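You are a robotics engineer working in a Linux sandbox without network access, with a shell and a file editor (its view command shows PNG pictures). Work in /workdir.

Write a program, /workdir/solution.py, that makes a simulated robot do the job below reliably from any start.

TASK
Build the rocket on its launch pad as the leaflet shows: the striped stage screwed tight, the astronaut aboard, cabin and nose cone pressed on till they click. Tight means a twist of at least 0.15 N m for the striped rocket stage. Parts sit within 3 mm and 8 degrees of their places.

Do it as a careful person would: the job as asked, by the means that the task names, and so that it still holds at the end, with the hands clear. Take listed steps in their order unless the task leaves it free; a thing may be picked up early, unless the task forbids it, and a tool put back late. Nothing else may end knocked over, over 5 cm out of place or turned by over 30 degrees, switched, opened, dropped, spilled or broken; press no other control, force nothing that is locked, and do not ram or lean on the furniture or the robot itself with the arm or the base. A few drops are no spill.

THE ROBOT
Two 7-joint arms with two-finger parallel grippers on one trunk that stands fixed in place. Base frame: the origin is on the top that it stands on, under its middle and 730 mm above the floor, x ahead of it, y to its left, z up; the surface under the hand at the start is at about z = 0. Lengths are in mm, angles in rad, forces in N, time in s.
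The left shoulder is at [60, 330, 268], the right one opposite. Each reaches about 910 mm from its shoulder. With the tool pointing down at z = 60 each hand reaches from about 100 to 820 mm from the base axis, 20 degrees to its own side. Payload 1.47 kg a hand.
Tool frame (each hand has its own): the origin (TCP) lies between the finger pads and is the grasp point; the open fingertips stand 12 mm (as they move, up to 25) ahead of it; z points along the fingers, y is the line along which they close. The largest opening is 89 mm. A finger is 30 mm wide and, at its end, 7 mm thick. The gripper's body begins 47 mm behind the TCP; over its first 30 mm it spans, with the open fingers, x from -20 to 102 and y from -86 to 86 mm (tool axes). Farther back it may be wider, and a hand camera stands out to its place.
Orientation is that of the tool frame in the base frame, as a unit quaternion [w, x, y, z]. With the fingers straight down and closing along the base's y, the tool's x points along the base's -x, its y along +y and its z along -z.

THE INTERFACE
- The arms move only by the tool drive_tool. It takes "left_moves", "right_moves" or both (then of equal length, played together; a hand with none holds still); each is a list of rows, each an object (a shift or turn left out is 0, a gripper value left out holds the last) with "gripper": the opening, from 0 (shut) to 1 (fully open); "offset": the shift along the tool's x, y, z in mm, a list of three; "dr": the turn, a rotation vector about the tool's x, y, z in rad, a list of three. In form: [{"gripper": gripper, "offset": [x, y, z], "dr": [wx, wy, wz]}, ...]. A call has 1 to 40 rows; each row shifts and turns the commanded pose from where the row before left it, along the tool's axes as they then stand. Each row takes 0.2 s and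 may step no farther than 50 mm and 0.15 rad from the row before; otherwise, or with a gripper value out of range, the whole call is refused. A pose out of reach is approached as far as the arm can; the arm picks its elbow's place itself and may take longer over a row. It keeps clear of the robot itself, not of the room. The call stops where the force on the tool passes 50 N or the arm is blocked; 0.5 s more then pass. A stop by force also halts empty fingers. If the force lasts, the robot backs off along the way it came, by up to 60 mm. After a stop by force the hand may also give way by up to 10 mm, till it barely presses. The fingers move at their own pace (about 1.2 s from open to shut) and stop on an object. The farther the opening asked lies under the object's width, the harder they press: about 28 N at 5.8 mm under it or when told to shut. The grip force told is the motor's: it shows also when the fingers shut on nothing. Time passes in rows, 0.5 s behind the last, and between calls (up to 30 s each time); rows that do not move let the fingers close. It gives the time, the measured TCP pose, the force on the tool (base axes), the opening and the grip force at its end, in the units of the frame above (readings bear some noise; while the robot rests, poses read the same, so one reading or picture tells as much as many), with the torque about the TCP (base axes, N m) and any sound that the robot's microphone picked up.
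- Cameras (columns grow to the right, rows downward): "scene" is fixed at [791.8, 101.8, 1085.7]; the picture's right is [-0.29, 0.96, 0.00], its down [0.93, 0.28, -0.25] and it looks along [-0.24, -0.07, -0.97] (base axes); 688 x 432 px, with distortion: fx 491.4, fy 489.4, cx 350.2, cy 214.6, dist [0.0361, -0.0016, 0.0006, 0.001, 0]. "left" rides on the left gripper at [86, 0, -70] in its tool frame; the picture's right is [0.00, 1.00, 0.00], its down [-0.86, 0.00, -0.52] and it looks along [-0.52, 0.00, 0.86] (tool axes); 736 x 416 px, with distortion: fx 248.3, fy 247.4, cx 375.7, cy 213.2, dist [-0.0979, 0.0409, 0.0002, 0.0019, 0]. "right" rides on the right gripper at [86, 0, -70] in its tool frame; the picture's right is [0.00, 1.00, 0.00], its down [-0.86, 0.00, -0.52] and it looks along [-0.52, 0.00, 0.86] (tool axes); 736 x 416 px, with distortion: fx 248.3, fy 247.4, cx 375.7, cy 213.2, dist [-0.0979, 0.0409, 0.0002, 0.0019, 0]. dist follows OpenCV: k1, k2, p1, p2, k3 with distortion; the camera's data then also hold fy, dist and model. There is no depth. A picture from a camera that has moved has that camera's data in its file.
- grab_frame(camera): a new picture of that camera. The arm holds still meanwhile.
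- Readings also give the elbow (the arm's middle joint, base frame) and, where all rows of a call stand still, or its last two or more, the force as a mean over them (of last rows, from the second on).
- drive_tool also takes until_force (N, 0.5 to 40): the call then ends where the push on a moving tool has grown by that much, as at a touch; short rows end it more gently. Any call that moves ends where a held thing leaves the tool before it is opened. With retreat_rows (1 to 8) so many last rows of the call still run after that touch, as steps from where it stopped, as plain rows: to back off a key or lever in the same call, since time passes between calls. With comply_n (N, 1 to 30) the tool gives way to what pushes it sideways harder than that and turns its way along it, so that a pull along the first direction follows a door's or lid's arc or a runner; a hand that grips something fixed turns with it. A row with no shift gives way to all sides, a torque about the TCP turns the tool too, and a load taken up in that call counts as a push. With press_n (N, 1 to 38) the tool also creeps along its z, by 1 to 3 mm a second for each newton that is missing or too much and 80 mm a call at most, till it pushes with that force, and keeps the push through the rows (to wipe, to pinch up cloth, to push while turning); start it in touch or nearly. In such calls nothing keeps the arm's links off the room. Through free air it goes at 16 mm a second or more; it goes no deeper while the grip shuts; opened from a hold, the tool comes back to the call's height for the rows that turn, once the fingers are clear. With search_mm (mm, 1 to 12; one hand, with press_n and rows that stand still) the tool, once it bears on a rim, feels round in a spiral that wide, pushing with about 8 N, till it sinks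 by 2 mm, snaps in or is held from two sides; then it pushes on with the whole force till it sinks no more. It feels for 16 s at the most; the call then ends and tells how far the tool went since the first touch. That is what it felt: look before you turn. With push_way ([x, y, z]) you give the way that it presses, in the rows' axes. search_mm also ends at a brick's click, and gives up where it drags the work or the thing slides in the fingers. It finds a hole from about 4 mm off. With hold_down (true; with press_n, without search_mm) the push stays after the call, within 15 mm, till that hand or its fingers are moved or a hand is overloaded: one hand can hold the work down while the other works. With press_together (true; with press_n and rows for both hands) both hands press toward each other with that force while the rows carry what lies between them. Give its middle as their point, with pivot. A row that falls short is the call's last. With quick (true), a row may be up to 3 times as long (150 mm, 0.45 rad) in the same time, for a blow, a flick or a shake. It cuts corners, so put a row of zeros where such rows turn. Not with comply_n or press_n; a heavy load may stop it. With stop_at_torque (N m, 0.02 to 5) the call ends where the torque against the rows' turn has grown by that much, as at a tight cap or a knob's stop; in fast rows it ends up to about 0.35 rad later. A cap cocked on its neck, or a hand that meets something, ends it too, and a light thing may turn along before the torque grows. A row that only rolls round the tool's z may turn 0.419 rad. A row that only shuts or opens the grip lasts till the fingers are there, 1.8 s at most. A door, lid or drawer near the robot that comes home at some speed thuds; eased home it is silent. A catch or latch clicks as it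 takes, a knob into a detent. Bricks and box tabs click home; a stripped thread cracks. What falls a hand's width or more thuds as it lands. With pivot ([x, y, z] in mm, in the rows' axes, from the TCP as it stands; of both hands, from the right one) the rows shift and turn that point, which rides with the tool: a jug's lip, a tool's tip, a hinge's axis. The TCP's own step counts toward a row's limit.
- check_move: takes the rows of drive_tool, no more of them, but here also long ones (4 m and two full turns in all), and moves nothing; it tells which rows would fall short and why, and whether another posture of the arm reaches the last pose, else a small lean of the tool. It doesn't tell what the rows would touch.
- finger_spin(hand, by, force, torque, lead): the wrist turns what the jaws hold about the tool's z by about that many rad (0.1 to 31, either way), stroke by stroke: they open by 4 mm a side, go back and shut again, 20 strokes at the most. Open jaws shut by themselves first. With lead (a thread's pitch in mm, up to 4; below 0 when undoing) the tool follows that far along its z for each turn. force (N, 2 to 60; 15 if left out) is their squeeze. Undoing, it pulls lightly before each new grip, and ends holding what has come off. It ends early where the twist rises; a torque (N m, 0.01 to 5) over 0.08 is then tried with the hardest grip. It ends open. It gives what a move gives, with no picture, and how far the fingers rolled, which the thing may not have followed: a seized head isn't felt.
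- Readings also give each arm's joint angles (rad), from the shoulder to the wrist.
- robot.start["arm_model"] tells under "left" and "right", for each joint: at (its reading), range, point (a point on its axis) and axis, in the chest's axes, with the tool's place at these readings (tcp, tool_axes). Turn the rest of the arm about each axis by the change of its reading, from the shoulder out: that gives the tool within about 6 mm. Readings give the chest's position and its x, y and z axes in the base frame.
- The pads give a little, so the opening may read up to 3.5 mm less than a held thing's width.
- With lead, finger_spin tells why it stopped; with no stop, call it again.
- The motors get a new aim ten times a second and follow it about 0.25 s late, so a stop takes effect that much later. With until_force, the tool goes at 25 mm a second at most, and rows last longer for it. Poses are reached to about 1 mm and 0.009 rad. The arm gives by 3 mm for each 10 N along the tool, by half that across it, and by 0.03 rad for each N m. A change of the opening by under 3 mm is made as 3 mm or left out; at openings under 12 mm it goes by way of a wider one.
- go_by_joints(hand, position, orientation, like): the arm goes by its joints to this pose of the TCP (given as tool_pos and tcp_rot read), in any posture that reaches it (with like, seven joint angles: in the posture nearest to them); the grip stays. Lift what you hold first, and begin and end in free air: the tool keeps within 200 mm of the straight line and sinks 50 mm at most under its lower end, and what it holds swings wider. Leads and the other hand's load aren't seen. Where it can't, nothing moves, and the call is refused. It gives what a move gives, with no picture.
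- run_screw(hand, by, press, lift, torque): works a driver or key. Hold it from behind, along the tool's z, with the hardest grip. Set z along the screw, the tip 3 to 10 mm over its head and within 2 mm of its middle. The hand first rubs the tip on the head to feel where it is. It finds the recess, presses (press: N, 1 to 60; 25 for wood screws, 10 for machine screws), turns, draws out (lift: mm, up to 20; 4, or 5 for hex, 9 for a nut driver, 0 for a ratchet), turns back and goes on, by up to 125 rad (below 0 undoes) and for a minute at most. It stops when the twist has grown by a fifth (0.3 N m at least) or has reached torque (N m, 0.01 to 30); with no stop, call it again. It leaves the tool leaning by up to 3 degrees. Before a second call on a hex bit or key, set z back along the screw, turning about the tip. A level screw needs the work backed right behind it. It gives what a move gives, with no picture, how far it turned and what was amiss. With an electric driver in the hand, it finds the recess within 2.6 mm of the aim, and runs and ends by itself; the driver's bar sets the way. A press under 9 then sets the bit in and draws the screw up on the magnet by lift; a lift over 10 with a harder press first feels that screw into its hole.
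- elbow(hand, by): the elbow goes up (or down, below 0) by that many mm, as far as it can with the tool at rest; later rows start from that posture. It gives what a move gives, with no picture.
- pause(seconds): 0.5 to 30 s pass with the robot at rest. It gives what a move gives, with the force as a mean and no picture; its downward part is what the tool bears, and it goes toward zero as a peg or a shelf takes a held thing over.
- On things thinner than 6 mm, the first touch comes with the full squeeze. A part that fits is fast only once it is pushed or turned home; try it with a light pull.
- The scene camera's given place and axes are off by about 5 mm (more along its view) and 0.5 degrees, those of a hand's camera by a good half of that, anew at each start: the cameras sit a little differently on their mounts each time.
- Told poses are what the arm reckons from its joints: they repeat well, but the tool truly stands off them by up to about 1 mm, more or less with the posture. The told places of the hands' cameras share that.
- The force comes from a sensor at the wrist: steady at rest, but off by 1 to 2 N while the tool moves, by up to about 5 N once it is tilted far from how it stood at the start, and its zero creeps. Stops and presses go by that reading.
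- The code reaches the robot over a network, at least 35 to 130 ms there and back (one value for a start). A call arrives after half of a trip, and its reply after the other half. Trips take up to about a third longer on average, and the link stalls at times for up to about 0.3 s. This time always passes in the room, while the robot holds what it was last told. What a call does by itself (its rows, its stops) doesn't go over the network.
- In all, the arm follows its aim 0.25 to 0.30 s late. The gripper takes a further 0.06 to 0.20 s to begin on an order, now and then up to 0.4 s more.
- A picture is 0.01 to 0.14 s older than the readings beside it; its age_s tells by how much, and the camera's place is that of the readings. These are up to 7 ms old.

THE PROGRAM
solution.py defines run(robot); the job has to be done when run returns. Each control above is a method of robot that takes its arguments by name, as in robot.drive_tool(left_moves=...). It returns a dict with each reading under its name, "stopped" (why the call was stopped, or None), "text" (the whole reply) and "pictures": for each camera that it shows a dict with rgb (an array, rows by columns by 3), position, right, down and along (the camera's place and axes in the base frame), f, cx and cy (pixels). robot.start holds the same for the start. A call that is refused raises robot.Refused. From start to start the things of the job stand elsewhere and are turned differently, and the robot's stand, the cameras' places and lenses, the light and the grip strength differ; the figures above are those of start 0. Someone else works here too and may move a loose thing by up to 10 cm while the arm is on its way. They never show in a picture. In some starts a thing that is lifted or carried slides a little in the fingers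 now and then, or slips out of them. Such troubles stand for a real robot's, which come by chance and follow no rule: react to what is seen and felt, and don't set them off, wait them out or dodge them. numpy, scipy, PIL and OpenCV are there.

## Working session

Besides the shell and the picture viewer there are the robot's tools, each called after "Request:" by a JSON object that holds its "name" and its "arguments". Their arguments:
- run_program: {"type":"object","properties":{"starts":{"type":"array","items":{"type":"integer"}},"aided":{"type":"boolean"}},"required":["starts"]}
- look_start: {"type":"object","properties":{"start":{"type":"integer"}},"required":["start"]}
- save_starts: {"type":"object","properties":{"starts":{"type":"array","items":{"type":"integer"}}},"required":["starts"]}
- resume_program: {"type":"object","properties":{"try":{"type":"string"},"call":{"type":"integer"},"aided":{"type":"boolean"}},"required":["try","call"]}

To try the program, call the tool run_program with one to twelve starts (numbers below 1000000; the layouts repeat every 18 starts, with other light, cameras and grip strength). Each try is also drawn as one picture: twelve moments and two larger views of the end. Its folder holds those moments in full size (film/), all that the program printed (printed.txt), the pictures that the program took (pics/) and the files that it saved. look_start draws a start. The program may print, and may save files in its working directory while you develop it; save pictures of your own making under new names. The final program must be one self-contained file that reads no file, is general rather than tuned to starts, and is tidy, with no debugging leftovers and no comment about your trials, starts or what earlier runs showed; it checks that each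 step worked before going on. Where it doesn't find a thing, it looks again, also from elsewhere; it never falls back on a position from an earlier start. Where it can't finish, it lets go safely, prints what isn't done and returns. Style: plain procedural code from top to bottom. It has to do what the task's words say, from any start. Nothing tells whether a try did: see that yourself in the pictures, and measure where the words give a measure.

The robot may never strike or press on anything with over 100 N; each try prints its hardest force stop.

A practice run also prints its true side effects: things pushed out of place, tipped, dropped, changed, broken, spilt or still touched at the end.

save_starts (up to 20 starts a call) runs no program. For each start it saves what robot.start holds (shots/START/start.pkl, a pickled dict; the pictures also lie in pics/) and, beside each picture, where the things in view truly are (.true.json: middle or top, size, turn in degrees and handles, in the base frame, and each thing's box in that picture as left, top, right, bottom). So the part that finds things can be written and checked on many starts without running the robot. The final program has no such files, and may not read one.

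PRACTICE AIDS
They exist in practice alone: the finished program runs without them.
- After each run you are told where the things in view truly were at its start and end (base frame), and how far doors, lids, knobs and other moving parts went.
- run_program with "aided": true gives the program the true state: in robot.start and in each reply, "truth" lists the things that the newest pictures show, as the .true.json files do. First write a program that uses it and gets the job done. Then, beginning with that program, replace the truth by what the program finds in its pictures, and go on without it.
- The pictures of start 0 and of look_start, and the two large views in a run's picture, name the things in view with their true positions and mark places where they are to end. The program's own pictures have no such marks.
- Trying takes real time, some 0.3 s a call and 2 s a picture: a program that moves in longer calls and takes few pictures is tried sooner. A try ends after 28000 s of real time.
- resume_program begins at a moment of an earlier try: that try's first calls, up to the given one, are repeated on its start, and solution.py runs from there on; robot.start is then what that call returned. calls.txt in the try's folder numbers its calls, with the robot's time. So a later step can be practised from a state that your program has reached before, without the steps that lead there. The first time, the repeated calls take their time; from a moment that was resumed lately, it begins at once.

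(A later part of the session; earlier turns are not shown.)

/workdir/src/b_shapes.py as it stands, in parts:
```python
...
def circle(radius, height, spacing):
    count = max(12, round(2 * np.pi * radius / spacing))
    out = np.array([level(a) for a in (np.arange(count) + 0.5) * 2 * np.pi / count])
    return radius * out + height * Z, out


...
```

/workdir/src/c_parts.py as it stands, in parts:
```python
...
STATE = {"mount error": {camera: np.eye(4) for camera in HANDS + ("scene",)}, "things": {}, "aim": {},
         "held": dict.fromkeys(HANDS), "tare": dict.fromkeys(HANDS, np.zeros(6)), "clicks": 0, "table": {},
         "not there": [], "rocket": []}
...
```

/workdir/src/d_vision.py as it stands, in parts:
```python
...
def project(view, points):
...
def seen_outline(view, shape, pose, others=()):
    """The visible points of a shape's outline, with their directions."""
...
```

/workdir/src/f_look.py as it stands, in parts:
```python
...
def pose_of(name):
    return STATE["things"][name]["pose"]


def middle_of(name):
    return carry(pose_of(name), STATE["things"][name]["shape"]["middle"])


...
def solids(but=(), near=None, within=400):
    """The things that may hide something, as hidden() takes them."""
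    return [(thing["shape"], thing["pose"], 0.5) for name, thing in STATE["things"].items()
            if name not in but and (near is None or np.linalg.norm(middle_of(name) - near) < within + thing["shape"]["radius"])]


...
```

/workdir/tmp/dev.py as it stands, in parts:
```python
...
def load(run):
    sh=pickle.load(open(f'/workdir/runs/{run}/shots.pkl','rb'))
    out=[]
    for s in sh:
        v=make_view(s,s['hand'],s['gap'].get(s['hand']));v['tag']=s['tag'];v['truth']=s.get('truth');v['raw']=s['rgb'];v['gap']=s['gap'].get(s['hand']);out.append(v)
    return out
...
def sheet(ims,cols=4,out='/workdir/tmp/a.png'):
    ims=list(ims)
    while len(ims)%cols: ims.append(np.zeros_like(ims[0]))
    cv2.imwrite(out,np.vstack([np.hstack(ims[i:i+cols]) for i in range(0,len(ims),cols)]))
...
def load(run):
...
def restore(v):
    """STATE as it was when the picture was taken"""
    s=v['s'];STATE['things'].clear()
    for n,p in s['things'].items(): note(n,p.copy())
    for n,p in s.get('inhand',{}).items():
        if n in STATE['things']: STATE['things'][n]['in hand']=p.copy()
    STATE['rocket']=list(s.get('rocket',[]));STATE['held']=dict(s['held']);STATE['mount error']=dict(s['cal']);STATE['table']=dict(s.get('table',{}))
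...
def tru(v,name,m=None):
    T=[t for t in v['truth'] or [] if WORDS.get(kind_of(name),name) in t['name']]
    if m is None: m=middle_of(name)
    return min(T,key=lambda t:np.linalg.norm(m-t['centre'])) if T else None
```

```bash
cd /workdir && cat src/j_build.py src/m_main.py src/z_dev.py; cat tmp/dev.py tmp/ed.py tmp/stop.py
```

```text
# ------------------------------------------------------------------------------------ building

# For each kind of part: the part that guides it, its seat in that part's frame, how far over the
# seat it enters, and how far over the seat it is in.
SEATS = {
    "nozzle": ("pad", shift(z=12), 92, 27),
    "tail": ("pad", shift(z=36), 68, 2.5),
    "fin": ("tail", shift(13.45, 0, -17), 39, 2.5),
    "ring": ("pad", shift(z=80), 24, 2.5),
    "stage": ("pad", shift(z=90), 14, 8.5),
    "cabin": ("stage", shift(z=50), 7, 3.5),
    "astronaut": ("cabin", shift(z=12), 28, 3.3),
    "nose": ("cabin", shift(z=32.7), 26, 3.8),
}
NOZZLE_DROP = 25
OFFSETS = np.array(list(itertools.product(np.arange(-3, 3.1, 0.2), repeat=2)))
TIGHT = 0.21
THREAD_PITCH = 1.25
WRIST_SWING = 2.6


def seats_of(name):
    """The poses in which a part would be in its place."""
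    base, seat, _, _ = SEATS[kind_of(name)]
    seats = [pose_of(base) @ spin(angle) @ seat for angle in turns_of("tail" if name in FINS else name)]
    return [seat for seat in seats if name not in FINS
            or all(np.linalg.norm((seat - pose_of(other))[:3, 3]) > 8 for other in FINS if other in STATE["rocket"])]


def take_as_seated(name):
    """Counts a part to the rocket if it was seen in its place. Tells whether it was."""
    pose = pose_of(name)
    seat = min(seats_of(name), key=lambda seat: np.linalg.norm((seat - pose)[:3]))
    miss = (pose - seat)[:3, 3]
    show('seat check', pose, seat)  # DEV
    seated = np.linalg.norm(miss[:2]) < 2.5 and -2.5 < miss[2] < {"stage": 8.5, "cabin": 3.5, "nose": 3.8}.get(name, 2.2) and angle_between(pose[:3, 2], Z) < 0.12
    if seated:
        note(name, seat)
        STATE["rocket"].append(name)
    return seated


def bring(hand, name):
    """Carries the held part over its seat and measures both there. Gives the tool's pose at the seat."""
    thing = STATE["things"][name]
    base, _, entry, _ = SEATS[thing["kind"]]
    for _ in range(4):
        k = visit(hand, [shift(z=entry + 14) @ seat @ inverse(thing["in hand"]) for seat in seats_of(name)], 3)
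        if k is None:
            raise Trouble(f"the {hand} hand can't bring the {name} to the rocket")
        view, before = look_in_hand(hand), pose_of("pad")
        if not track_rocket([view]):
            find_rocket()
            continue
        show('pad moved', pose_of("pad"), before); b4 = pose_of(base)  # DEV
        guide = fit(SHAPES[base], pose_of(base), [view], (2.5, 1.5), (1, 1, 0.1, 0.001, 0.001, 0.01), others=solids([base], middle_of(base), 150))
        show('guide ' + base, guide, b4)  # DEV
        goal = guide @ inverse(pose_of(base)) @ seats_of(name)[k] @ inverse(thing["in hand"])
        if np.linalg.norm((shift(z=entry + 14) @ goal - STATE["aim"][hand])[:3, 3]) < 6:
            return goal
    raise Trouble(f"the {name} did not come to rest over its place")


def likeliest_offset(misses, doubt):
    """Where to try next, beside the goal: near it, but away from the offsets that missed."""
    chance = (1 + (OFFSETS ** 2).sum(1) / doubt ** 2) ** -2
    for miss in misses:
        chance *= 1 - 0.85 * np.exp(-((OFFSETS - miss) ** 2).sum(1) / 0.3)
    return OFFSETS[chance.argmax()]


def lower(hand, height, pace, force):
    """Moves the tool down to a height, or till it touches with a force. Tells whether it touched."""
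    return bool(drive(hand, shift(z=height - STATE["aim"][hand][2, 3]) @ STATE["aim"][hand], pace, until_force=force)["stopped"])


def insert(hand, name, goal, doubt):
    """Lowers the held part to its seat. Where it lands on a rim, it lifts it and tries beside that
    point. Tells whether the part is in."""
    _, _, entry, inside = SEATS[kind_of(name)]
    end = goal[2, 3] + (NOZZLE_DROP if name == "nozzle" else -2)
    drive(hand, shift(z=entry + 5) @ goal, 6)
    tare(hand)
    lowest, misses, force = np.inf, [], 4
    for _ in range(14):
        if not lower(hand, max(end, STATE["aim"][hand][2, 3] - 8), 1.3, force):
            lower(hand, end, 2.2, 4)
        *aside, left = (told_pose(hand) - goal)[:3, 3]
        print('   left', round(left, 1), np.array(aside), felt(hand))  # DEV
        if left < inside:
            return True
        if left < lowest - 1.5:
            lowest, misses, force = left, [], 8
        else:
            misses.append(aside)
            twist = (0, 0.04, -0.04, 0, 0.08, -0.08)[len(misses) % 6] * (name == "tail")
            drive(hand, shift(*likeliest_offset(misses, doubt), left + 3) @ goal @ spin(twist), 6)
            force = 4
    drive(hand, shift(z=goal[2, 3] + entry + 14 - STATE["aim"][hand][2, 3]) @ STATE["aim"][hand], 3)
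    return False


def put_on(name, attempt):
    """Fetches a part and puts it on the rocket."""
    for _ in range(4):
        hand, views = locate(name, attempt)
        if take_as_seated(name):
            return
        for hand in (hand, other_hand(hand)):
            park(other_hand(hand))
            cost, *plan = plan_mounting(hand, name, [shift(z=NOZZLE_DROP * (name == "nozzle")) @ seat for seat in seats_of(name)])
            print('   mounting cost', hand, cost)  # DEV
            if np.isfinite(cost) or pose_of(name)[2, 2] < 0.4:
                break
        if np.isfinite(cost):
            break
        rearrange(nearest_hands(middle_of(name))[0], name, views)
    else:
        raise Trouble(f"the {name} did not come to stand")
    pick_up(hand, name, views, *plan)
    STATE["clicks"] = 0
    if not any(insert(hand, name, bring(hand, name), doubt) for doubt in (1.0, 1.8, 3.0)):
        raise Trouble(f"the {name} does not go in")
    if felt(hand)[2] > 1.5:
        bear_down(hand, 0, 1)
    back_off(hand)
    if name == "nozzle":
        note(name, shift(z=(seats_of(name)[0] - pose_of(name))[2, 3]) @ pose_of(name))
    view = snap(hand)
    track_rocket([view], (3, 2))
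    share = refit(name, [view], (0.3, 0.3, 4, 0.01, 0.01, 0.01), reaches=(6, 4, 2.5, 1.5))
    print('   seated share', round(share, 2))  # DEV
    if share < 0.15 or not take_as_seated(name):
        raise Trouble(f"the {name} is not seen in its place")


def come_over(name, attempt, tool, gap):
    """Takes a hand to where it will grip or press a part of the rocket, given as the tool's pose
    on that part. Gives the hand and that pose, as a last look has it."""
    hand = nearest_hands(middle_of(name))[attempt % 3 == 2]
    park(other_hand(hand))
    set_gap(hand, gap)
    for _ in range(3):
        tools = [spin(angle) @ tool for angle in turns_of(name)]
        k = visit(hand, [shift(z=APPROACH) @ pose_of(name) @ choice for choice in tools], 5)
        if k is None:
            break
        if track_rocket([snap(hand)]):
            return hand, pose_of(name) @ tools[k]
        find_rocket()
    raise Trouble(f"the {hand} hand can't get at the {name}")


def wrist_roll(hand):
    """How far the wrist has rolled about the tool's z."""
    model = STATE["arms"][hand]
    return joint_angles(hand)[6] * np.sign(np.dot(model["axis"][6], model["tool_axes"][2]))


def screw_on(hand, angle, **options):
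    """Turns the tool to the right, following the thread. Tells whether it was stopped."""
    return bool(drive(hand, STATE["aim"][hand] @ spin(angle) @ shift(z=THREAD_PITCH * angle / (2 * np.pi)), twist=0.1, **options)["stopped"])


def run_down(hand):
    """Turns the gripped stage till it resists or the wrist's swing is used up. Tells whether it resists."""
    for angle in [(WRIST_SWING - wrist_roll(hand)) / 4] * 4:
        bear_down(hand, 14, 2)
        stopped = angle > 0 and screw_on(hand, angle, stop_at_torque=0.09)
        print('   roll', round(wrist_roll(hand), 2), stopped, felt(hand), told_pose(hand)[:3, 3])  # DEV
        if stopped:
            return True
    return False


def tighten(hand):
    """Turns the gripped stage in small steps while it resists. Gives the torque that it came to."""
    bear_down(hand, 20)
    torques = [0.0] * 4
    while len(torques) < 30 and wrist_roll(hand) < WRIST_SWING + 0.3:
        screw_on(hand, 0.025)
        torques.append(felt(hand)[5])
        print('   tighten', round(wrist_roll(hand), 2), felt(hand), told_pose(hand)[:3, 3])  # DEV
        if np.median(torques[-5:]) >= TIGHT or len(torques) > 12 and np.median(torques[-7:]) < 0.06:
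            break
    return np.median(torques[-5:])


def screw_tight(name, attempt):
    """Turns the stage down the stud, stroke by stroke, till it resists with the torque TIGHT."""
    hand, goal = come_over(name, attempt, grasp_pose(name, 0), 64)
    drive(hand, goal, 10, until_force=6)
    twist = 0.0
    for _ in range(8):
        for _ in range(2):
            drive(hand, STATE["aim"][hand] @ spin(max(-WRIST_SWING - wrist_roll(hand), -3)), twist=0.4)
        if not track_rocket([snap(hand)], (5, 3, 2)):
            raise Trouble("the rocket has moved")
        show('stage from tool', pose_of(name), STATE["aim"][hand])  # DEV
        drive(hand, frame((pose_of(name) @ grasp_pose(name, 0))[:3, 3], STATE["aim"][hand][:3, :3]), 3)
        tare(hand)
        if abs(set_gap(hand, 0) - GRIPS[name][0]) > 3:
            raise Trouble("the fingers missed the stage")
        if twist > 0.1 or run_down(hand):
            twist = tighten(hand)
        bear_down(hand, 0, 1)
        set_gap(hand, 64)
        if twist >= TIGHT:
            break
    drive(hand, shift(z=APPROACH) @ STATE["aim"][hand], 15)
    view = snap(hand)
    track_rocket([view])
    seat = pose_of(name)
    refit(name, [view], (0.3, 0.3, 4, 0.01, 0.01, 0.01), reaches=(6, 4, 2.5, 1.5))
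    height = (pose_of(name) - seat)[2, 3]
    print('   stage height', height)  # DEV
    note(name, seat)
    if twist < TIGHT or height > 2.5:
        raise Trouble("the stage is not tight on its seat")


def press_home(name, attempt):
    """Presses on the cabin's floor or the nose's tip with shut fingertips till it clicks."""
    if STATE["clicks"]:
        return
    top, aside = {"cabin": (16.7, 0), "nose": (69.4, 3.5)}[name]
    hand, goal = come_over(name, attempt, pointing_down(top * Z, 0) @ shift(0, aside, -finger_reach(0)), 0)
    drive(hand, shift(z=28 if name == "cabin" else 10) @ goal, 10)
    tare(hand)
    drive(hand, shift(z=-5) @ goal, 2.2, until_force=4)
    if abs((told_pose(hand) - goal)[2, 3] - 1) > 3.5:
        raise Trouble(f"the fingers did not land on the {name}")
    for force in (9, 15, 21, 27, 33, 38, 42):
        if not STATE["clicks"]:
            bear_down(hand, force, 2)
            print('   press', force, (told_pose(hand) - goal)[:3, 3], felt(hand))  # DEV
    bear_down(hand, 0, 1)
    drive(hand, shift(z=APPROACH) @ STATE["aim"][hand], 10)
    if not STATE["clicks"]:
        raise Trouble(f"the {name} did not click")


def make_room(name, attempt):
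    """Moves loose parts that lie on or against the launch pad to a board."""
    for part in itertools.chain(*LOOK_ALIKES):
        if part in STATE["things"] and np.linalg.norm((middle_of(part) - middle_of(name))[:2]) < 62 + SHAPES[part]["radius"]:
            hand, views = locate(part, attempt)
            rearrange(hand, part, views)


# ------------------------------------------------------------------------------------- the job

STEPS = [(make_room, "pad"), (put_on, "nozzle"), (put_on, "tail"), *[(put_on, fin) for fin in FINS], (put_on, "ring"),
         (put_on, "stage"), (screw_tight, "stage"), (put_on, "cabin"), (press_home, "cabin"), (put_on, "astronaut"),
         (put_on, "nose"), (press_home, "nose")]


def free_hands():
    """Brings both hands clear and empty after a step that failed."""
    for hand in HANDS:
        if STATE["held"][hand]:
            try:
                drive(hand, shift(z=50) @ STATE["aim"][hand], 10)
                set_down(hand)
            except Trouble as trouble:
                print(trouble)
        if STATE["held"][hand]:
            drive(hand, shift(z=-STATE["aim"][hand][2, 3]) @ STATE["aim"][hand], 5, until_force=3)
        if STATE["aim"][hand][2, 3] < 280:
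            back_off(hand)


def do_step(step, name):
    """Tries a step till it works, five times at the most. Tells whether it did."""
    for attempt in range(5):
        try:
            step(name, attempt)
            return True
        except Trouble as trouble:
            print(f"{step.__name__} {name}: {trouble}")
            free_hands()
    return False


def run(robot):
    begin(robot)
    homes = {hand: shift(z=max(0, 350 - pose[2, 3])) @ pose for hand, pose in STATE["aim"].items()}
    done = 0
    try:
        survey()
        while done < len(STEPS) and do_step(*STEPS[done]):
            done += 1
        for hand in HANDS:
            visit(hand, [homes[hand]])
    except Trouble as trouble:
        print(trouble)
    print("Not done:", ", ".join(f"{step.__name__} {name}" for step, name in STEPS[done:]) or "nothing")

# ---- development wrapper (not part of the final program)
import pickle, time as _time, traceback, os, sys
np.set_printoptions(precision=2, suppress=True, linewidth=200)
_SHOTS = []
_snap = snap
def snap(camera, tag=''):
    r = STATE["robot"].grab_frame(camera=camera); pic = r["pictures"][camera]
    f = sys._getframe(1); tag = f.f_code.co_name
    if tag == 'look_round': tag = f.f_back.f_code.co_name
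    _SHOTS.append(dict(pic, tag=tag + ':' + _STEP[0], hand=camera, gap={h: finger_gap(h) for h in HANDS}, truth=r.get('truth'),
                       things={n: t['pose'].copy() for n, t in STATE['things'].items()}, held=dict(STATE['held']), time=STATE['now']['time_s'],
                       inhand={n: t['in hand'].copy() for n, t in STATE['things'].items() if 'in hand' in t}, rocket=list(STATE['rocket']), table=dict(STATE['table']),
                       cal={k: v.copy() for k, v in STATE['mount error'].items()}, aim={h: told_pose(h) for h in HANDS}, joints={h: joint_angles(h) for h in HANDS}, arms=STATE['arms'], chest=STATE['chest']))
    if r.get('truth'): STATE['truth'] = r['truth']; _watch(r['truth'], camera)
    return make_view(pic, camera, finger_gap(camera) if camera in HANDS else None)
_LAST = {}
def _watch(truth, camera):
    for t in truth:
        if 'centre' not in t: continue
        c = np.array(t['centre'], float); key = t['name']
        if 'fin' in key and 'board' not in key: continue
        if key in _LAST and np.linalg.norm(c - _LAST[key]) > 4 and _WORDS.get(kind_of(_STEP[0]), '?') not in key: print('TRUTH moved', key, _LAST[key], c, 'at', STATE['now']['time_s'], 'step', _STEP[0])
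        _LAST[key] = c
    n = STATE['held'].get(camera)
    if n:
        T = [t for t in truth if _WORDS[kind_of(n)] in t['name']]
        if T:
            p = told_pose(camera) @ STATE['things'][n]['in hand']; m = carry(p, SHAPES[kind_of(n)]['middle'])
            t = min(T, key=lambda t: np.linalg.norm(m - t['centre'])); d = told_pose(camera)[:3, :3].T @ (t['centre'] - m); dt = t['tilt'] - np.degrees(np.arccos(np.clip(p[2, 2], -1, 1)))
            print('TRUTH slid' if np.linalg.norm(d) > 2.5 or abs(dt) > 3 else '   truth in hand', n, d.round(1), 'dtilt', round(dt, 1))
_act = act
def act(control, **a):
    try: return _act(control, **a)
    finally:
        r = STATE['now']
        h = a.get('hand') or ('left' if 'left_moves' in a else 'right')
        extra = [l for l in r['text'].split('\n') if not l.startswith(('time_s', 'left_', 'right_', 'chest', 'left joints', 'right joints', 'hardest', 'stops so'))]
        extra = [l for l in extra if 'as much as was asked' not in l and 'torque grew by the amount' not in l]
        if extra or VERBOSE:
            print('   .', r['time_s'], control, h, {k: v for k, v in a.items() if 'moves' not in k and k not in ('hand', 'position', 'orientation', 'like')} or '', r[h + '_tool_pos'], 'F', r[h + '_wrist_force'], 'gap', r[h + '_finger_gap'], ' | '.join(extra)[:330])
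VERBOSE = False
_STEP = ['']
_WORDS = dict(pad='launch pad', nozzle='nozzle', tail='tail', ring='locking', fin='rocket fin', astronaut='astro', stage='stage', cabin='cabin', nose='nose', leaflet='leaflet')
def _vs_truth(name, pose):
    m = carry(pose, SHAPES[kind_of(name)]['middle'])
    T = [t for t in STATE.get('truth') or [] if _WORDS.get(kind_of(name), name) in t['name']]
    s = f"at {m.round(1)} tilt {np.degrees(np.arccos(np.clip(pose[2, 2], -1, 1))):.0f}"
    if not T: return s
    t = min(T, key=lambda t: np.linalg.norm(m - t['centre']))
    return s + f" | truth off {(m - t['centre']).round(1)} tilt {t['tilt']} dyaw {np.degrees(wrap(heading(pose[:3, 0]) - np.radians(t['yaw']), LOOKS[kind_of(name)][1] or 1e-9)):.1f}"
_search = search
def search(names, views, middle, within):
    r = _search(names, views, middle, within)
    for n in names: print('   search', n, len(views), within, f'{r[n][0]:.2f} {_vs_truth(n, r[n][1])}' if n in r else 'none')
    return r
_do_step = do_step
def do_step(step, name):
    k = STEPS.index((step, name))
    if k < STATE.get('resume at', 0): return True
    STATE['resume at'] = k
    if not STATE.pop('just resumed', False): checkpoint(f'{k} {step.__name__} {name}')
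    _STEP[0] = name
    if k >= STOP_AT: raise Trouble('dev stop')
    return _do_step(step, name)
STOP_AT = 99
LIMIT = 2400
def checkpoint(tag):
    os.makedirs('/workdir/ckpt', exist_ok=True)
    act('pause', seconds=0.5)
    keep = {k: v for k, v in STATE.items() if k not in ('robot', 'now', 'truth')}
    keep['things'] = {n: {k: v for k, v in t.items() if k not in ('shape', 'views')} for n, t in STATE['things'].items()}
    pickle.dump(keep, open('/workdir/ckpt/%s.pkl' % _key(STATE['now']), 'wb'))
    print('==', tag, 'time', STATE['now']['time_s'], 'call', _CALLS[0], 'real', round(_time.time() - _T0[0]), 'shots', len(_SHOTS), flush=True)
def _key(r):
    return '%.1f_%.0f_%.0f' % (r['time_s'], r['left_tool_pos'][0], r['right_tool_pos'][0])
_survey = survey
def survey():
    robot = STATE['robot']
    if robot.start['time_s'] < 1:
        _survey(); print('   pad', _vs_truth('pad', pose_of('pad')), {k: np.r_[v[:3, 3], turn_vector(v[:3, :3]) * 1000].round(1).tolist() for k, v in STATE['mount error'].items()}); return
    import glob
    files = glob.glob('/workdir/ckpt/*.pkl')
    parts = lambda f: [float(x) for x in os.path.basename(f)[:-4].split('_')]
    off = lambda f: abs(parts(f)[0] - robot.start['time_s']) + abs(parts(f)[1] - robot.start['left_tool_pos'][0]) + abs(parts(f)[2] - robot.start['right_tool_pos'][0])
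    print('resumed', min(files, key=off), off(min(files, key=off)))
    STATE.update(pickle.load(open(min(files, key=off), 'rb')), robot=robot, now=robot.start)
    STATE['just resumed'] = True
    for n, t in STATE['things'].items(): t['shape'] = SHAPES[t['kind']]
_CALLS = [0]; _T0 = [0]
class _Counting:
    def __init__(self, robot): self.robot, self.start = robot, robot.start
    def __getattr__(self, name):
        f = getattr(self.robot, name)
        if name == 'Refused': return f
        def call(**a):
            _CALLS[0] += 1
            if _time.time() - _T0[0] > LIMIT: raise RuntimeError('dev time limit')
            return f(**a)
        return call
def show(tag, pose, ref=None):
    p = pose if ref is None else inverse(ref) @ pose
    print('  ', tag, p[:3, 3], 'deg', np.degrees(turn_vector(p[:3, :3])))
_run = run
def run(robot):
    t0 = _T0[0] = _time.time(); c0 = _time.process_time()
    log = open('log.txt', 'w', buffering=1); out = sys.stdout; sys.stdout = log
    try: _run(_Counting(robot))
    except Exception: traceback.print_exc(file=log)
    finally:
        pickle.dump(_SHOTS, open('shots.pkl', 'wb'))
        print('real', round(_time.time() - t0), 'cpu', round(_time.process_time() - c0), 'pictures', len(_SHOTS), 'sim', STATE['now']['time_s'])
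        sys.stdout = out; log.close()
        print(''.join(l for l in open('log.txt') if not l.startswith(('  ', '=='))))
import pickle,time,sys
import glob
for f in sorted(glob.glob('/workdir/src/[a-m]_*.py')): exec(compile(open(f).read(),f,'exec'))
np.set_printoptions(precision=2,suppress=True,linewidth=170)
def load(run):
    sh=pickle.load(open(f'/workdir/runs/{run}/shots.pkl','rb'))
    out=[]
    for s in sh:
        v=make_view(s,s['hand'],s['gap'].get(s['hand']));v['tag']=s['tag'];v['truth']=s.get('truth');v['raw']=s['rgb'];v['gap']=s['gap'].get(s['hand']);out.append(v)
    return out
def truth(v,name):
    return [t for t in v['truth'] if name in t['name']]
def draw(v,things,size=330,half=None,others=(),at=None,label=''):
    shape,pose=things[0]
    c=project(v,carry(pose,shape['middle']) if at is None else np.array(at,float))
    if half is None: half=np.abs(project(v,carry(pose,shape['corners']))-c).max()*1.25
    k=size/(2*half)
    M=np.array([[k,0,size/2-k*c[0]],[0,k,size/2-k*c[1]]])
    im=cv2.warpAffine(np.ascontiguousarray(v['raw'][...,::-1]),M,(size,size),flags=cv2.INTER_CUBIC)
    for shape,pose in things:
        P,T=seen_outline(v,shape,pose,others)
        if len(P)==0: continue
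        g,d,cl=match_edges(v,P,T,2)
        for p,dd,cc in zip(project(v,P)@M[:,:2].T+M[:,2],d,cl):
            cv2.circle(im,(int(p[0]*16),int(p[1]*16)),14,(0,255,0) if abs(dd)<.8 and cc>.3 else (255,0,255),-1,cv2.LINE_AA,4)
    cv2.putText(im,label,(2,12),0,.42,(0,255,255),1)
    return im
def sheet(ims,cols=4,out='/workdir/tmp/a.png'):
    ims=list(ims)
    while len(ims)%cols: ims.append(np.zeros_like(ims[0]))
    cv2.imwrite(out,np.vstack([np.hstack(ims[i:i+cols]) for i in range(0,len(ims),cols)]))
def dimfit(build,par,groups,fixed=(),cams=False,reaches=(5,4,3,2,2,1.5,1.5),slack=(20,20,20,.5,.5,.5),others=(),psl=2.,vsl=.3):
    """groups: list of [pose, views]; par dict"""
    names=[k for k in par if k not in fixed];p0=dict(par)
    for reach in reaches:
        shape=build(**par);pert=[build(**dict(par,**{k:par[k]+.03})) for k in names]
        nv=sum(len(g[1]) for g in groups)
        n=len(names)+6*len(groups)+12+3*nv;Js=[];rs=[];iv=0;rr=[]
        for gi,(pose,views) in enumerate(groups):
            mid=carry(pose,shape['middle'])
            for v in views:
                P,T=seen_outline(v,shape,pose,others);iv+=1
                if len(P)<5: continue
                g,d,cl=match_edges(v,P,T,reach);w=cl/(1+(d/(.4*reach))**2)/.6;rr.append(d[cl>.3])
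                J=np.zeros((len(P),n));eye=carry(inverse(pose),camera_pose(v)[:3,3]);L=carry(inverse(pose),P)
                for k,sp in enumerate(pert):
                    Q,TQ=outline(sp,eye);D=((L[:,None]-Q[None])**2).sum(-1);j=D.argmin(1)
                    dd=Q[j]-L;dd-=TQ[j]*(dd*TQ[j]).sum(1,keepdims=True);dd[np.linalg.norm(dd,axis=1)>.1]=0
                    J[:,k]=((dd@pose[:3,:3].T)*g).sum(1)/.03
                o=len(names)+6*gi;J[:,o:o+6]=np.c_[g,np.cross(P-mid,g)]
                Cp=camera_pose(v);o=len(names)+6*len(groups)+6*(v['camera']=='right')
                J[:,o:o+6]=-np.c_[g@Cp[:3,:3],np.cross(P-Cp[:3,3],g)@Cp[:3,:3]]
                o=n-3*nv+3*(iv-1);J[:,o:o+3]=g
                Js.append(J*w[:,None]);rs.append(d*w)
        sl=np.r_[[psl]*len(names),list(slack)*len(groups),([5,5,5,.01,.01,.01] if cams else [1e-6]*6)*2,[vsl]*(3*nv)]
        Js.append(np.diag(1/sl));rs.append(np.zeros(n))
        x=np.linalg.lstsq(np.vstack(Js),np.concatenate(rs),rcond=None)[0]
        for k,nm in enumerate(names): par[nm]+=x[k]
        for gi,g in enumerate(groups):
            o=len(names)+6*gi;g[0]=moved(g[0],x[o:o+6],carry(g[0],shape['middle']))
        for i,h in enumerate(HANDS):
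            o=len(names)+6*len(groups)+6*i;STATE['mount error'][h]=STATE['mount error'][h]@frame(x[o:o+3],turn(x[o+3:o+6]))
    print({k:round(float(v),2) for k,v in par.items()},'mad px',round(float(np.median(np.abs(np.concatenate(rr)))),3),'view shifts rms',x[n-3*nv:].reshape(-1,3).std(0))
    for pose,_ in groups: print('  pose',pose[:3,3],'axis',pose[:3,2].round(3),'yaw',round(np.degrees(heading(pose[:3,0])),1))
    if cams:
        for h in HANDS: print(h,STATE['mount error'][h][:3,3],turn_vector(STATE['mount error'][h][:3,:3])*1000)
    return build(**par)
def plane(v,o,u,w,ur,vr,ppm=5,st=10):
    a=np.arange(ur[0],ur[1],1/ppm);b=np.arange(vr[1],vr[0],-1/ppm)
    m=project(v,np.array(o,float)+a[None,:,None]*np.array(u)+b[:,None,None]*np.array(w)).astype(np.float32)
    im=cv2.remap(np.ascontiguousarray(v['raw'][...,::-1]),m[...,0],m[...,1],cv2.INTER_CUBIC)
    for a in range(int(np.ceil(ur[0]/st))*st,ur[1],st):
        x=int((a-ur[0])*ppm);cv2.putText(im,str(a),(x+1,10),0,.35,(0,255,255),1);im[::8,x]=(0,255,255)
    for b in range(int(np.ceil(vr[0]/st))*st,vr[1],st):
        y=min(int((vr[1]-b)*ppm),len(im)-1);cv2.putText(im,str(b),(1,y-1),0,.35,(0,255,255),1);im[y,::8]=(0,255,255)
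    return im
def sideview(v,o,ax=Z,z0=-10):
    d=np.array(o)-camera_pose(v)[:3,3];u=unit(np.cross(d,ax))
    return plane(v,o,u,ax,(-38,38),(z0,z0+76))
def topview(v,o,yaw=0):
    return plane(v,o,level(np.radians(yaw)),level(np.radians(yaw+90)),(-38,38),(-38,38))

def load(run):
    sh=pickle.load(open(glob.glob(f'/workdir/runs/{run}*/shots.pkl')[0],'rb'))
    out=[]
    for s in sh:
        if 'arms' in s:
            STATE.update(arms=s['arms'],chest=s['chest'],now={**{h+'_joint angles':s['joints'][h] for h in HANDS},**{h+'_finger_gap':s['gap'][h] for h in HANDS}})
        v=make_view(s,s['hand'],s['gap'].get(s['hand']));v.update(tag=s['tag'],truth=s.get('truth'),raw=s['rgb'],gap=s['gap'].get(s['hand']),s=s);out.append(v)
    if 'cal' in sh[-1]: STATE['mount error']=sh[-1]['cal']
    return out
def ls(sh):
    print(' '.join(f"{i}:{v['camera'][0]}:{v['tag']}@{v['s']['time']:.0f}" for i,v in enumerate(sh)))
def crop(v,at,half=70,size=420,label=''):
    c=project(v,np.array(at,float));k=size/(2*half)
    im=cv2.warpAffine(np.ascontiguousarray(v['raw'][...,::-1]),np.array([[k,0,size/2-k*c[0]],[0,k,size/2-k*c[1]]]),(size,size),flags=cv2.INTER_CUBIC)
    cv2.putText(im,label,(2,12),0,.42,(0,255,255),1);return im
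def rel(sh,i,j,h):
    v=dict(sh[j]);T=v['tool'] if v['camera']==h else v['s']['aim'][h]
    D=sh[i]['tool']@inverse(T);v['told']=D@v['told'];v['blockers']=[(a,D@b,c) for a,b,c in v['blockers']];return v

def restore(v):
    """STATE as it was when the picture was taken"""
    s=v['s'];STATE['things'].clear()
    for n,p in s['things'].items(): note(n,p.copy())
    for n,p in s.get('inhand',{}).items():
        if n in STATE['things']: STATE['things'][n]['in hand']=p.copy()
    STATE['rocket']=list(s.get('rocket',[]));STATE['held']=dict(s['held']);STATE['mount error']=dict(s['cal']);STATE['table']=dict(s.get('table',{}))
WORDS=dict(pad='launch pad', nozzle='nozzle', tail='tail', ring='locking', fin='rocket fin', astronaut='astro', stage='stage', cabin='cabin', nose='nose', leaflet='leaflet')
def tru(v,name,m=None):
    T=[t for t in v['truth'] or [] if WORDS.get(kind_of(name),name) in t['name']]
    if m is None: m=middle_of(name)
    return min(T,key=lambda t:np.linalg.norm(m-t['centre'])) if T else None
def sub(path, old, new):
    path='/workdir/src/'+path if '/' not in path else path
    s=open(path).read(); assert s.count(old)==1,(path,old,s.count(old)); open(path,'w').write(s.replace(old,new))
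def between_marks(path, a, b, new):
    path='/workdir/src/'+path
    s=open(path).read(); i=s.index(a); j=s.index(b,i) if b else len(s); open(path,'w').write(s[:i]+new+s[j:])
STOP_AT = 3
```

```bash
cd /workdir && grep -n "== 10" -A70 runs/020_start22/log.txt | grep -v "lead plug" | cut -c1-220 | head -90; grep -n "== 10" -A40 runs/020_start23/log.txt | grep -v "lead plug" | cut -c1-220 | head -50
```

```text
366:== 10 put_on cabin time 1000.3 call 673 real 1576 shots 90
367-   search cabin 2 130 0.32 at [540.6   5.8  20.5] tilt 1 | truth off [-0.4  0.8  0.5] tilt 0 dyaw 0.0
368-   seat check [ 123.29   28.79 -118.99] deg [ 0.04  0.03 -7.73]
369-   mounting cost left 1.8231033545726225
370-   last look, share 0.28 [-0.13 -0.05 -0.1 ] deg [-0.   -0.01 -6.53]
371-   gripped cabin 47.1 26.8
372-   truth in hand cabin [-0.1  0.1  0.8] dtilt -0.1
373-   in hand, share 0.22 slid 2.5 [-0.59 -0.16 -0.35] deg [-0.22  0.61  0.03]
374-   truth in hand cabin [0.5 0.3 1.3] dtilt 0.0
375-   in hand, share 0.20 slid 1.5 [-0.3  -0.15 -0.14] deg [-0.17  0.59  0.02]
378-put_on cabin: the launch pad could not be measured
379-   search cabin 2 130 0.39 at [595.7 292.2  32.4] tilt 0 | truth off [-0.3  1.2  0.4] tilt 0 dyaw 0.0
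380-   seat check [151.79 294.71 -92.25] deg [-0.   -0.01 -4.52]
381-   mounting cost left inf
382-   mounting cost right inf
383-   turning cost left 0.9997859996939172
384-   last look, share 0.36 [-0.02 -0.03  0.22] deg [ 0.01 -0.01 -3.83]
385-   gripped cabin 47.5 27.0
386-   truth in hand cabin [ 0.9  0.2 -0.1] dtilt -0.2
387-   in hand, share 0.22 slid 2.1 [-0.3  -0.06 -0.41] deg [ 0.01  0.46 -0.08]
388-   search cabin 2 130 0.39 at [594.4 292.6  32.2] tilt 0 | truth off [-0.6  0.6  0.2] tilt 0 dyaw 0.0
389-   seat check [150.45 295.21 -92.31] deg [-0.   -0.01 -9.31]
390-   mounting cost left inf
391-   mounting cost right inf
392-   turning cost left 1.0108948419820738
393-   last look, share 0.00 [0.01 0.01 0.01] deg [ 0.   -0.   -2.26]
394-put_on cabin: the cabin is no longer where it was
395-   search cabin 2 130 0.32 at [527.  299.8  30.4] tilt 2 | truth off [-1.   0.8 -1.6] tilt 0 dyaw -0.0
396-   search cabin 2 130 0.41 at [528.2 299.6  32.5] tilt 1 | truth off [0.2 0.6 0.5] tilt 0 dyaw 0.0
397-   seat check [ 87.04 310.19 -90.81] deg [-0.   -0.01  8.79]
398-   mounting cost left inf
399-   mounting cost right inf
400-   turning cost left 0.9724920735906978
401-   last look, share 0.34 [-0.02  0.    0.23] deg [-0.   -0.01 -1.62]
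402-   gripped cabin 47.9 27.0
403-   truth in hand cabin [ 0.3 -0.2 -0.2] dtilt -0.3
404-   in hand, share 0.21 slid 2.4 [-0.35 -0.1  -0.4 ] deg [ 0.05  0.58 -0.26]
405-   search cabin 2 130 0.39 at [593.6 292.4  32.4] tilt 0 | truth off [-0.4  0.4  0.4] tilt 0 dyaw -0.0
406-   seat check [149.76 295.18 -92.13] deg [-0.   -0.01  4.34]
407-   mounting cost left inf
408-   mounting cost right inf
409-   turning cost left 0.9812717442480089
410-   last look, share 0.35 [-0.04  0.01  0.23] deg [ -0.    -0.   -13.49]
411-   gripped cabin 47.5 27.0
412-   truth in hand cabin [ 0.6  0.3 -0.8] dtilt -0.2
413-   in hand, share 0.18 slid 3.8 [ 0.14 -0.07 -1.41] deg [-0.08  0.54  0.4 ]
414-   search cabin 2 130 0.40 at [594.3 292.6  32.4] tilt 0 | truth off [-0.7  0.6  0.4] tilt 0 dyaw -0.0
415-   seat check [251.94 215.2  -92.15] deg [ -0.    -0.01 -11.06]
416-   mounting cost left inf
417-   mounting cost right inf
418-   turning cost left 0.9707423576561167
419-   last look, share 0.35 [-0.01  0.01  0.19] deg [ -0.    -0.01 -20.51]
420-   gripped cabin 47.9 27.4
421-   truth in hand cabin [ 0.8  0.6 -0.1] dtilt -0.3
422-   in hand, share 0.19 slid 2.8 [ 0.07  0.03 -0.92] deg [ 0.07  0.55 -0.35]
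423-   search cabin 2 130 0.39 at [594.6 292.2  32.7] tilt 0 | truth off [-0.4  0.2  0.7] tilt 0 dyaw -0.0
424-   seat check [252.03 214.71 -91.93] deg [-0.   -0.01 -4.13]
425-   mounting cost left inf
426-   mounting cost right inf
427-   turning cost left 0.936955078314098
428-   last look, share 0.36 [ 0.03  0.04 -0.  ] deg [ -0.    -0.01 -14.32]
429-   gripped cabin 47.9 27.7
430-   truth in hand cabin [-0.1 -0.   0.3] dtilt -0.1
431-   in hand, share 0.18 slid 2.6 [-0.41 -0.06 -0.41] deg [-0.17  0.42  0.88]
432-put_on cabin: the cabin did not come to stand
433-   search cabin 2 130 0.40 at [594.  292.6  32.7] tilt 0 | truth off [0.  0.6 0.7] tilt 0 dyaw 0.0
434-   seat check [251.7  215.42 -91.88] deg [-0.01 -0.01  8.08]
435-   mounting cost left inf
436-   mounting cost right inf
189:== 10 put_on cabin time 590.8 call 383 real 933 shots 74
190-   search cabin 2 130 0.14 at [395.1 143.4  23.7] tilt 86 | truth off [3.1 0.4 3.7] tilt 0 dyaw -0.0
191-   search cabin 3 260 0.08 at [392.7 141.7  19.5] tilt 90 | truth off [ 0.7 -1.3 -0.5] tilt 0 dyaw -0.0
196-   search cabin 7 680 0.08 at [392.2 143.5  21.8] tilt 96 | truth off [0.2 0.5 1.8] tilt 0 dyaw -0.0
208-   search cabin 9 680 0.08 at [390.3 140.6  22.1] tilt 89 | truth off [-1.7 -2.4  2.1] tilt 0 dyaw 0.0
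209-put_on cabin: the cabin is not to be found
215-   search cabin 7 680 0.08 at [388.  139.7  31.3] tilt 31 | truth off [-4.  -3.3 11.3] tilt 0 dyaw 0.0
227-   search cabin 9 680 0.09 at [393.  142.3  20.6] tilt 88 | truth off [ 1.  -0.7  0.6] tilt 0 dyaw -0.0
228-put_on cabin: the cabin is not to be found
```

```bash
cd /workdir && cat > tmp/t26.py <<'E'
exec(open('/workdir/tmp/dev.py').read())
for r in ('020_start22','020_start23'):
    sh=load(r)
    print(r,' '.join(f"{i}:{v['camera'][0]}:{v['tag']}@{v['s']['time']:.0f}" for i,v in enumerate(sh) if 'cabin' in v['tag']))
    del sh
E
python3 tmp/t26.py
```

```text
020_start22 90:l:locate:cabin@1008 91:l:locate:cabin@1011 92:l:pick_up:cabin@1019 93:l:look_in_hand:cabin@1026 94:l:look_in_hand:cabin@1031 95:r:find_rocket:cabin@1038 96:r:find_rocket:cabin@1041 97:r:find_rocket:cabin@1045 98:r:find_rocket:cabin@1047 99:l:locate:cabin@1070 100:l:locate:cabin@1072 101:l:pick_up:cabin@1086 102:l:look_in_hand:cabin@1092 103:l:locate:cabin@1104 104:l:locate:cabin@1107 105:l:pick_up:cabin@1123 106:l:locate:cabin@1133 107:l:locate:cabin@1137 108:l:locate:cabin@1142 109:l:locate:cabin@1146 110:l:pick_up:cabin@1159 111:l:look_in_hand:cabin@1166 112:l:locate:cabin@1181 113:l:locate:cabin@1184 114:l:pick_up:cabin@1201 115:l:look_in_hand:cabin@1208 116:l:locate:cabin@1222 117:l:locate:cabin@1226 118:l:pick_up:cabin@1241 119:l:look_in_hand:cabin@1248 120:l:locate:cabin@1263 121:l:locate:cabin@1266 122:l:pick_up:cabin@1281 123:l:look_in_hand:cabin@1288 124:l:locate:cabin@1302 125:l:locate:cabin@1305 126:l:pick_up:cabin@1320 127:l:look_in_hand:cabin@1328 128:l:locate:cabin@1340 129:l:locate:cabin@1342 130:l:pick_up:cabin@1359 131:l:look_in_hand:cabin@1366 132:l:locate:cabin@1377 133:l:locate:cabin@1380 134:l:pick_up:cabin@1395 135:l:look_in_hand:cabin@1402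 136:l:locate:cabin@1414 137:l:locate:cabin@1416 138:l:pick_up:cabin@1434 139:l:look_in_hand:cabin@1441 140:l:locate:cabin@1456 141:l:locate:cabin@1459 142:l:pick_up:cabin@1478 143:l:look_in_hand:cabin@1484 144:l:locate:cabin@1495 145:l:locate:cabin@1498 146:l:pick_up:cabin@1515 147:l:look_in_hand:cabin@1521 148:l:locate:cabin@1532 149:l:locate:cabin@1535 150:l:pick_up:cabin@1549 151:l:look_in_hand:cabin@1556 152:l:locate:cabin@1567 153:l:locate:cabin@1570 154:l:pick_up:cabin@1587 155:l:look_in_hand:cabin@1593
020_start23 74:l:locate:cabin@598 75:l:locate:cabin@600 76:l:locate:cabin@604 77:l:locate:cabin@606 78:s:locate:cabin@606 79:l:overview:cabin@610 80:l:overview:cabin@614 81:l:overview:cabin@617 82:r:overview:cabin@622 83:r:overview:cabin@626 84:r:overview:cabin@629 85:s:overview:cabin@631 86:l:overview:cabin@635 87:l:overview:cabin@637 88:l:overview:cabin@642 89:l:overview:cabin@645 90:r:overview:cabin@649 91:r:overview:cabin@651 92:r:overview:cabin@656 93:r:overview:cabin@659 94:s:overview:cabin@661 95:l:overview:cabin@667 96:l:overview:cabin@671 97:l:overview:cabin@675 98:r:overview:cabin@679 99:r:overview:cabin@683 100:r:overview:cabin@686 101:s:overview:cabin@688 102:l:overview:cabin@692 103:l:overview:cabin@695 104:l:overview:cabin@700 105:l:overview:cabin@703 106:r:overview:cabin@707 107:r:overview:cabin@709 108:r:overview:cabin@714 109:r:overview:cabin@717 110:s:overview:cabin@719 111:l:overview:cabin@725 112:l:overview:cabin@729 113:l:overview:cabin@733 114:r:overview:cabin@737 115:r:overview:cabin@741 116:r:overview:cabin@744 117:s:overview:cabin@745 118:l:overview:cabin@749 119:l:overview:cabin@751 120:l:overview:cabin@757 121:l:overview:cabin@760 122:r:overview:cabin@764 123:r:overview:cabin@766 124:r:overview:cabin@770 125:r:overview:cabin@773 126:s:overview:cabin@776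 127:l:overview:cabin@781 128:l:overview:cabin@784 129:l:overview:cabin@788 130:r:overview:cabin@791 131:r:overview:cabin@794 132:r:overview:cabin@798 133:s:overview:cabin@799 134:l:overview:cabin@802 135:l:overview:cabin@804 136:l:overview:cabin@809 137:l:overview:cabin@812 138:r:overview:cabin@817 139:r:overview:cabin@819 140:r:overview:cabin@824 141:r:overview:cabin@827 142:s:overview:cabin@829 143:l:overview:cabin@836 144:l:overview:cabin@839 145:l:overview:cabin@842 146:r:overview:cabin@845 147:r:overview:cabin@848 148:r:overview:cabin@852 149:s:overview:cabin@853 150:l:overview:cabin@856 151:l:overview:cabin@858 152:l:overview:cabin@862 153:l:overview:cabin@865 154:r:overview:cabin@870 155:r:overview:cabin@872 156:r:overview:cabin@876 157:r:overview:cabin@879 158:s:overview:cabin@881
```

```bash
cd /workdir && cat > tmp/t26.py <<'E'
exec(open('/workdir/tmp/dev.py').read())
sh=load('020_start22')
ims=[]
for i in (94,95,96,97,98,105):
    v=sh[i];restore(v)
    im=np.ascontiguousarray(v['raw'][...,::-1]).copy()
    for n in ['pad',*STATE['rocket']]:
        P,T=seen_outline(v,STATE['things'][n]['shape'],pose_of(n),solids([n],middle_of(n),150))
        for p in project(v,P)[::2]: cv2.circle(im,(int(p[0]),int(p[1])),0,(0,255,0),-1)
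    cv2.putText(im,str(i),(2,12),0,.5,(0,255,255),1)
    ims.append(im); print(i,pose_of('pad')[:3,3],tru(v,'pad'))
sheet(ims,2)
E
python3 tmp/t26.py
```

```text
94 [418.1  -39.36   0.99] {'name': 'launch pad', 'centre': [419.0, -41.0, 52.0], 'size': [136.0, 136.0, 104.0], 'yaw': 7.0, 'tilt': 0, 'foot_top_z': [0.0, 104.0]}
95 [418.1  -39.36   0.99] {'name': 'launch pad', 'centre': [419.0, -41.0, 52.0], 'size': [136.0, 136.0, 104.0], 'yaw': 7.0, 'tilt': 0, 'foot_top_z': [0.0, 104.0]}
96 [418.1  -39.36   0.99] {'name': 'launch pad', 'centre': [419.0, -41.0, 52.0], 'size': [136.0, 136.0, 104.0], 'yaw': 7.0, 'tilt': 0, 'foot_top_z': [0.0, 104.0]}
97 [416.96 -33.51   1.03] {'name': 'launch pad', 'centre': [419.0, -41.0, 52.0], 'size': [136.0, 136.0, 104.0], 'yaw': 7.0, 'tilt': 0, 'foot_top_z': [0.0, 104.0]}
98 [416.96 -33.51   1.03] {'name': 'launch pad', 'centre': [419.0, -41.0, 52.0], 'size': [136.0, 136.0, 104.0], 'yaw': 7.0, 'tilt': 0, 'foot_top_z': [0.0, 104.0]}
105 [416.96 -33.51   1.03] {'name': 'launch pad', 'centre': [419.0, -41.0, 52.0], 'size': [136.0, 136.0, 104.0], 'yaw': 7.0, 'tilt': 0, 'foot_top_z': [0.0, 104.0]}
```

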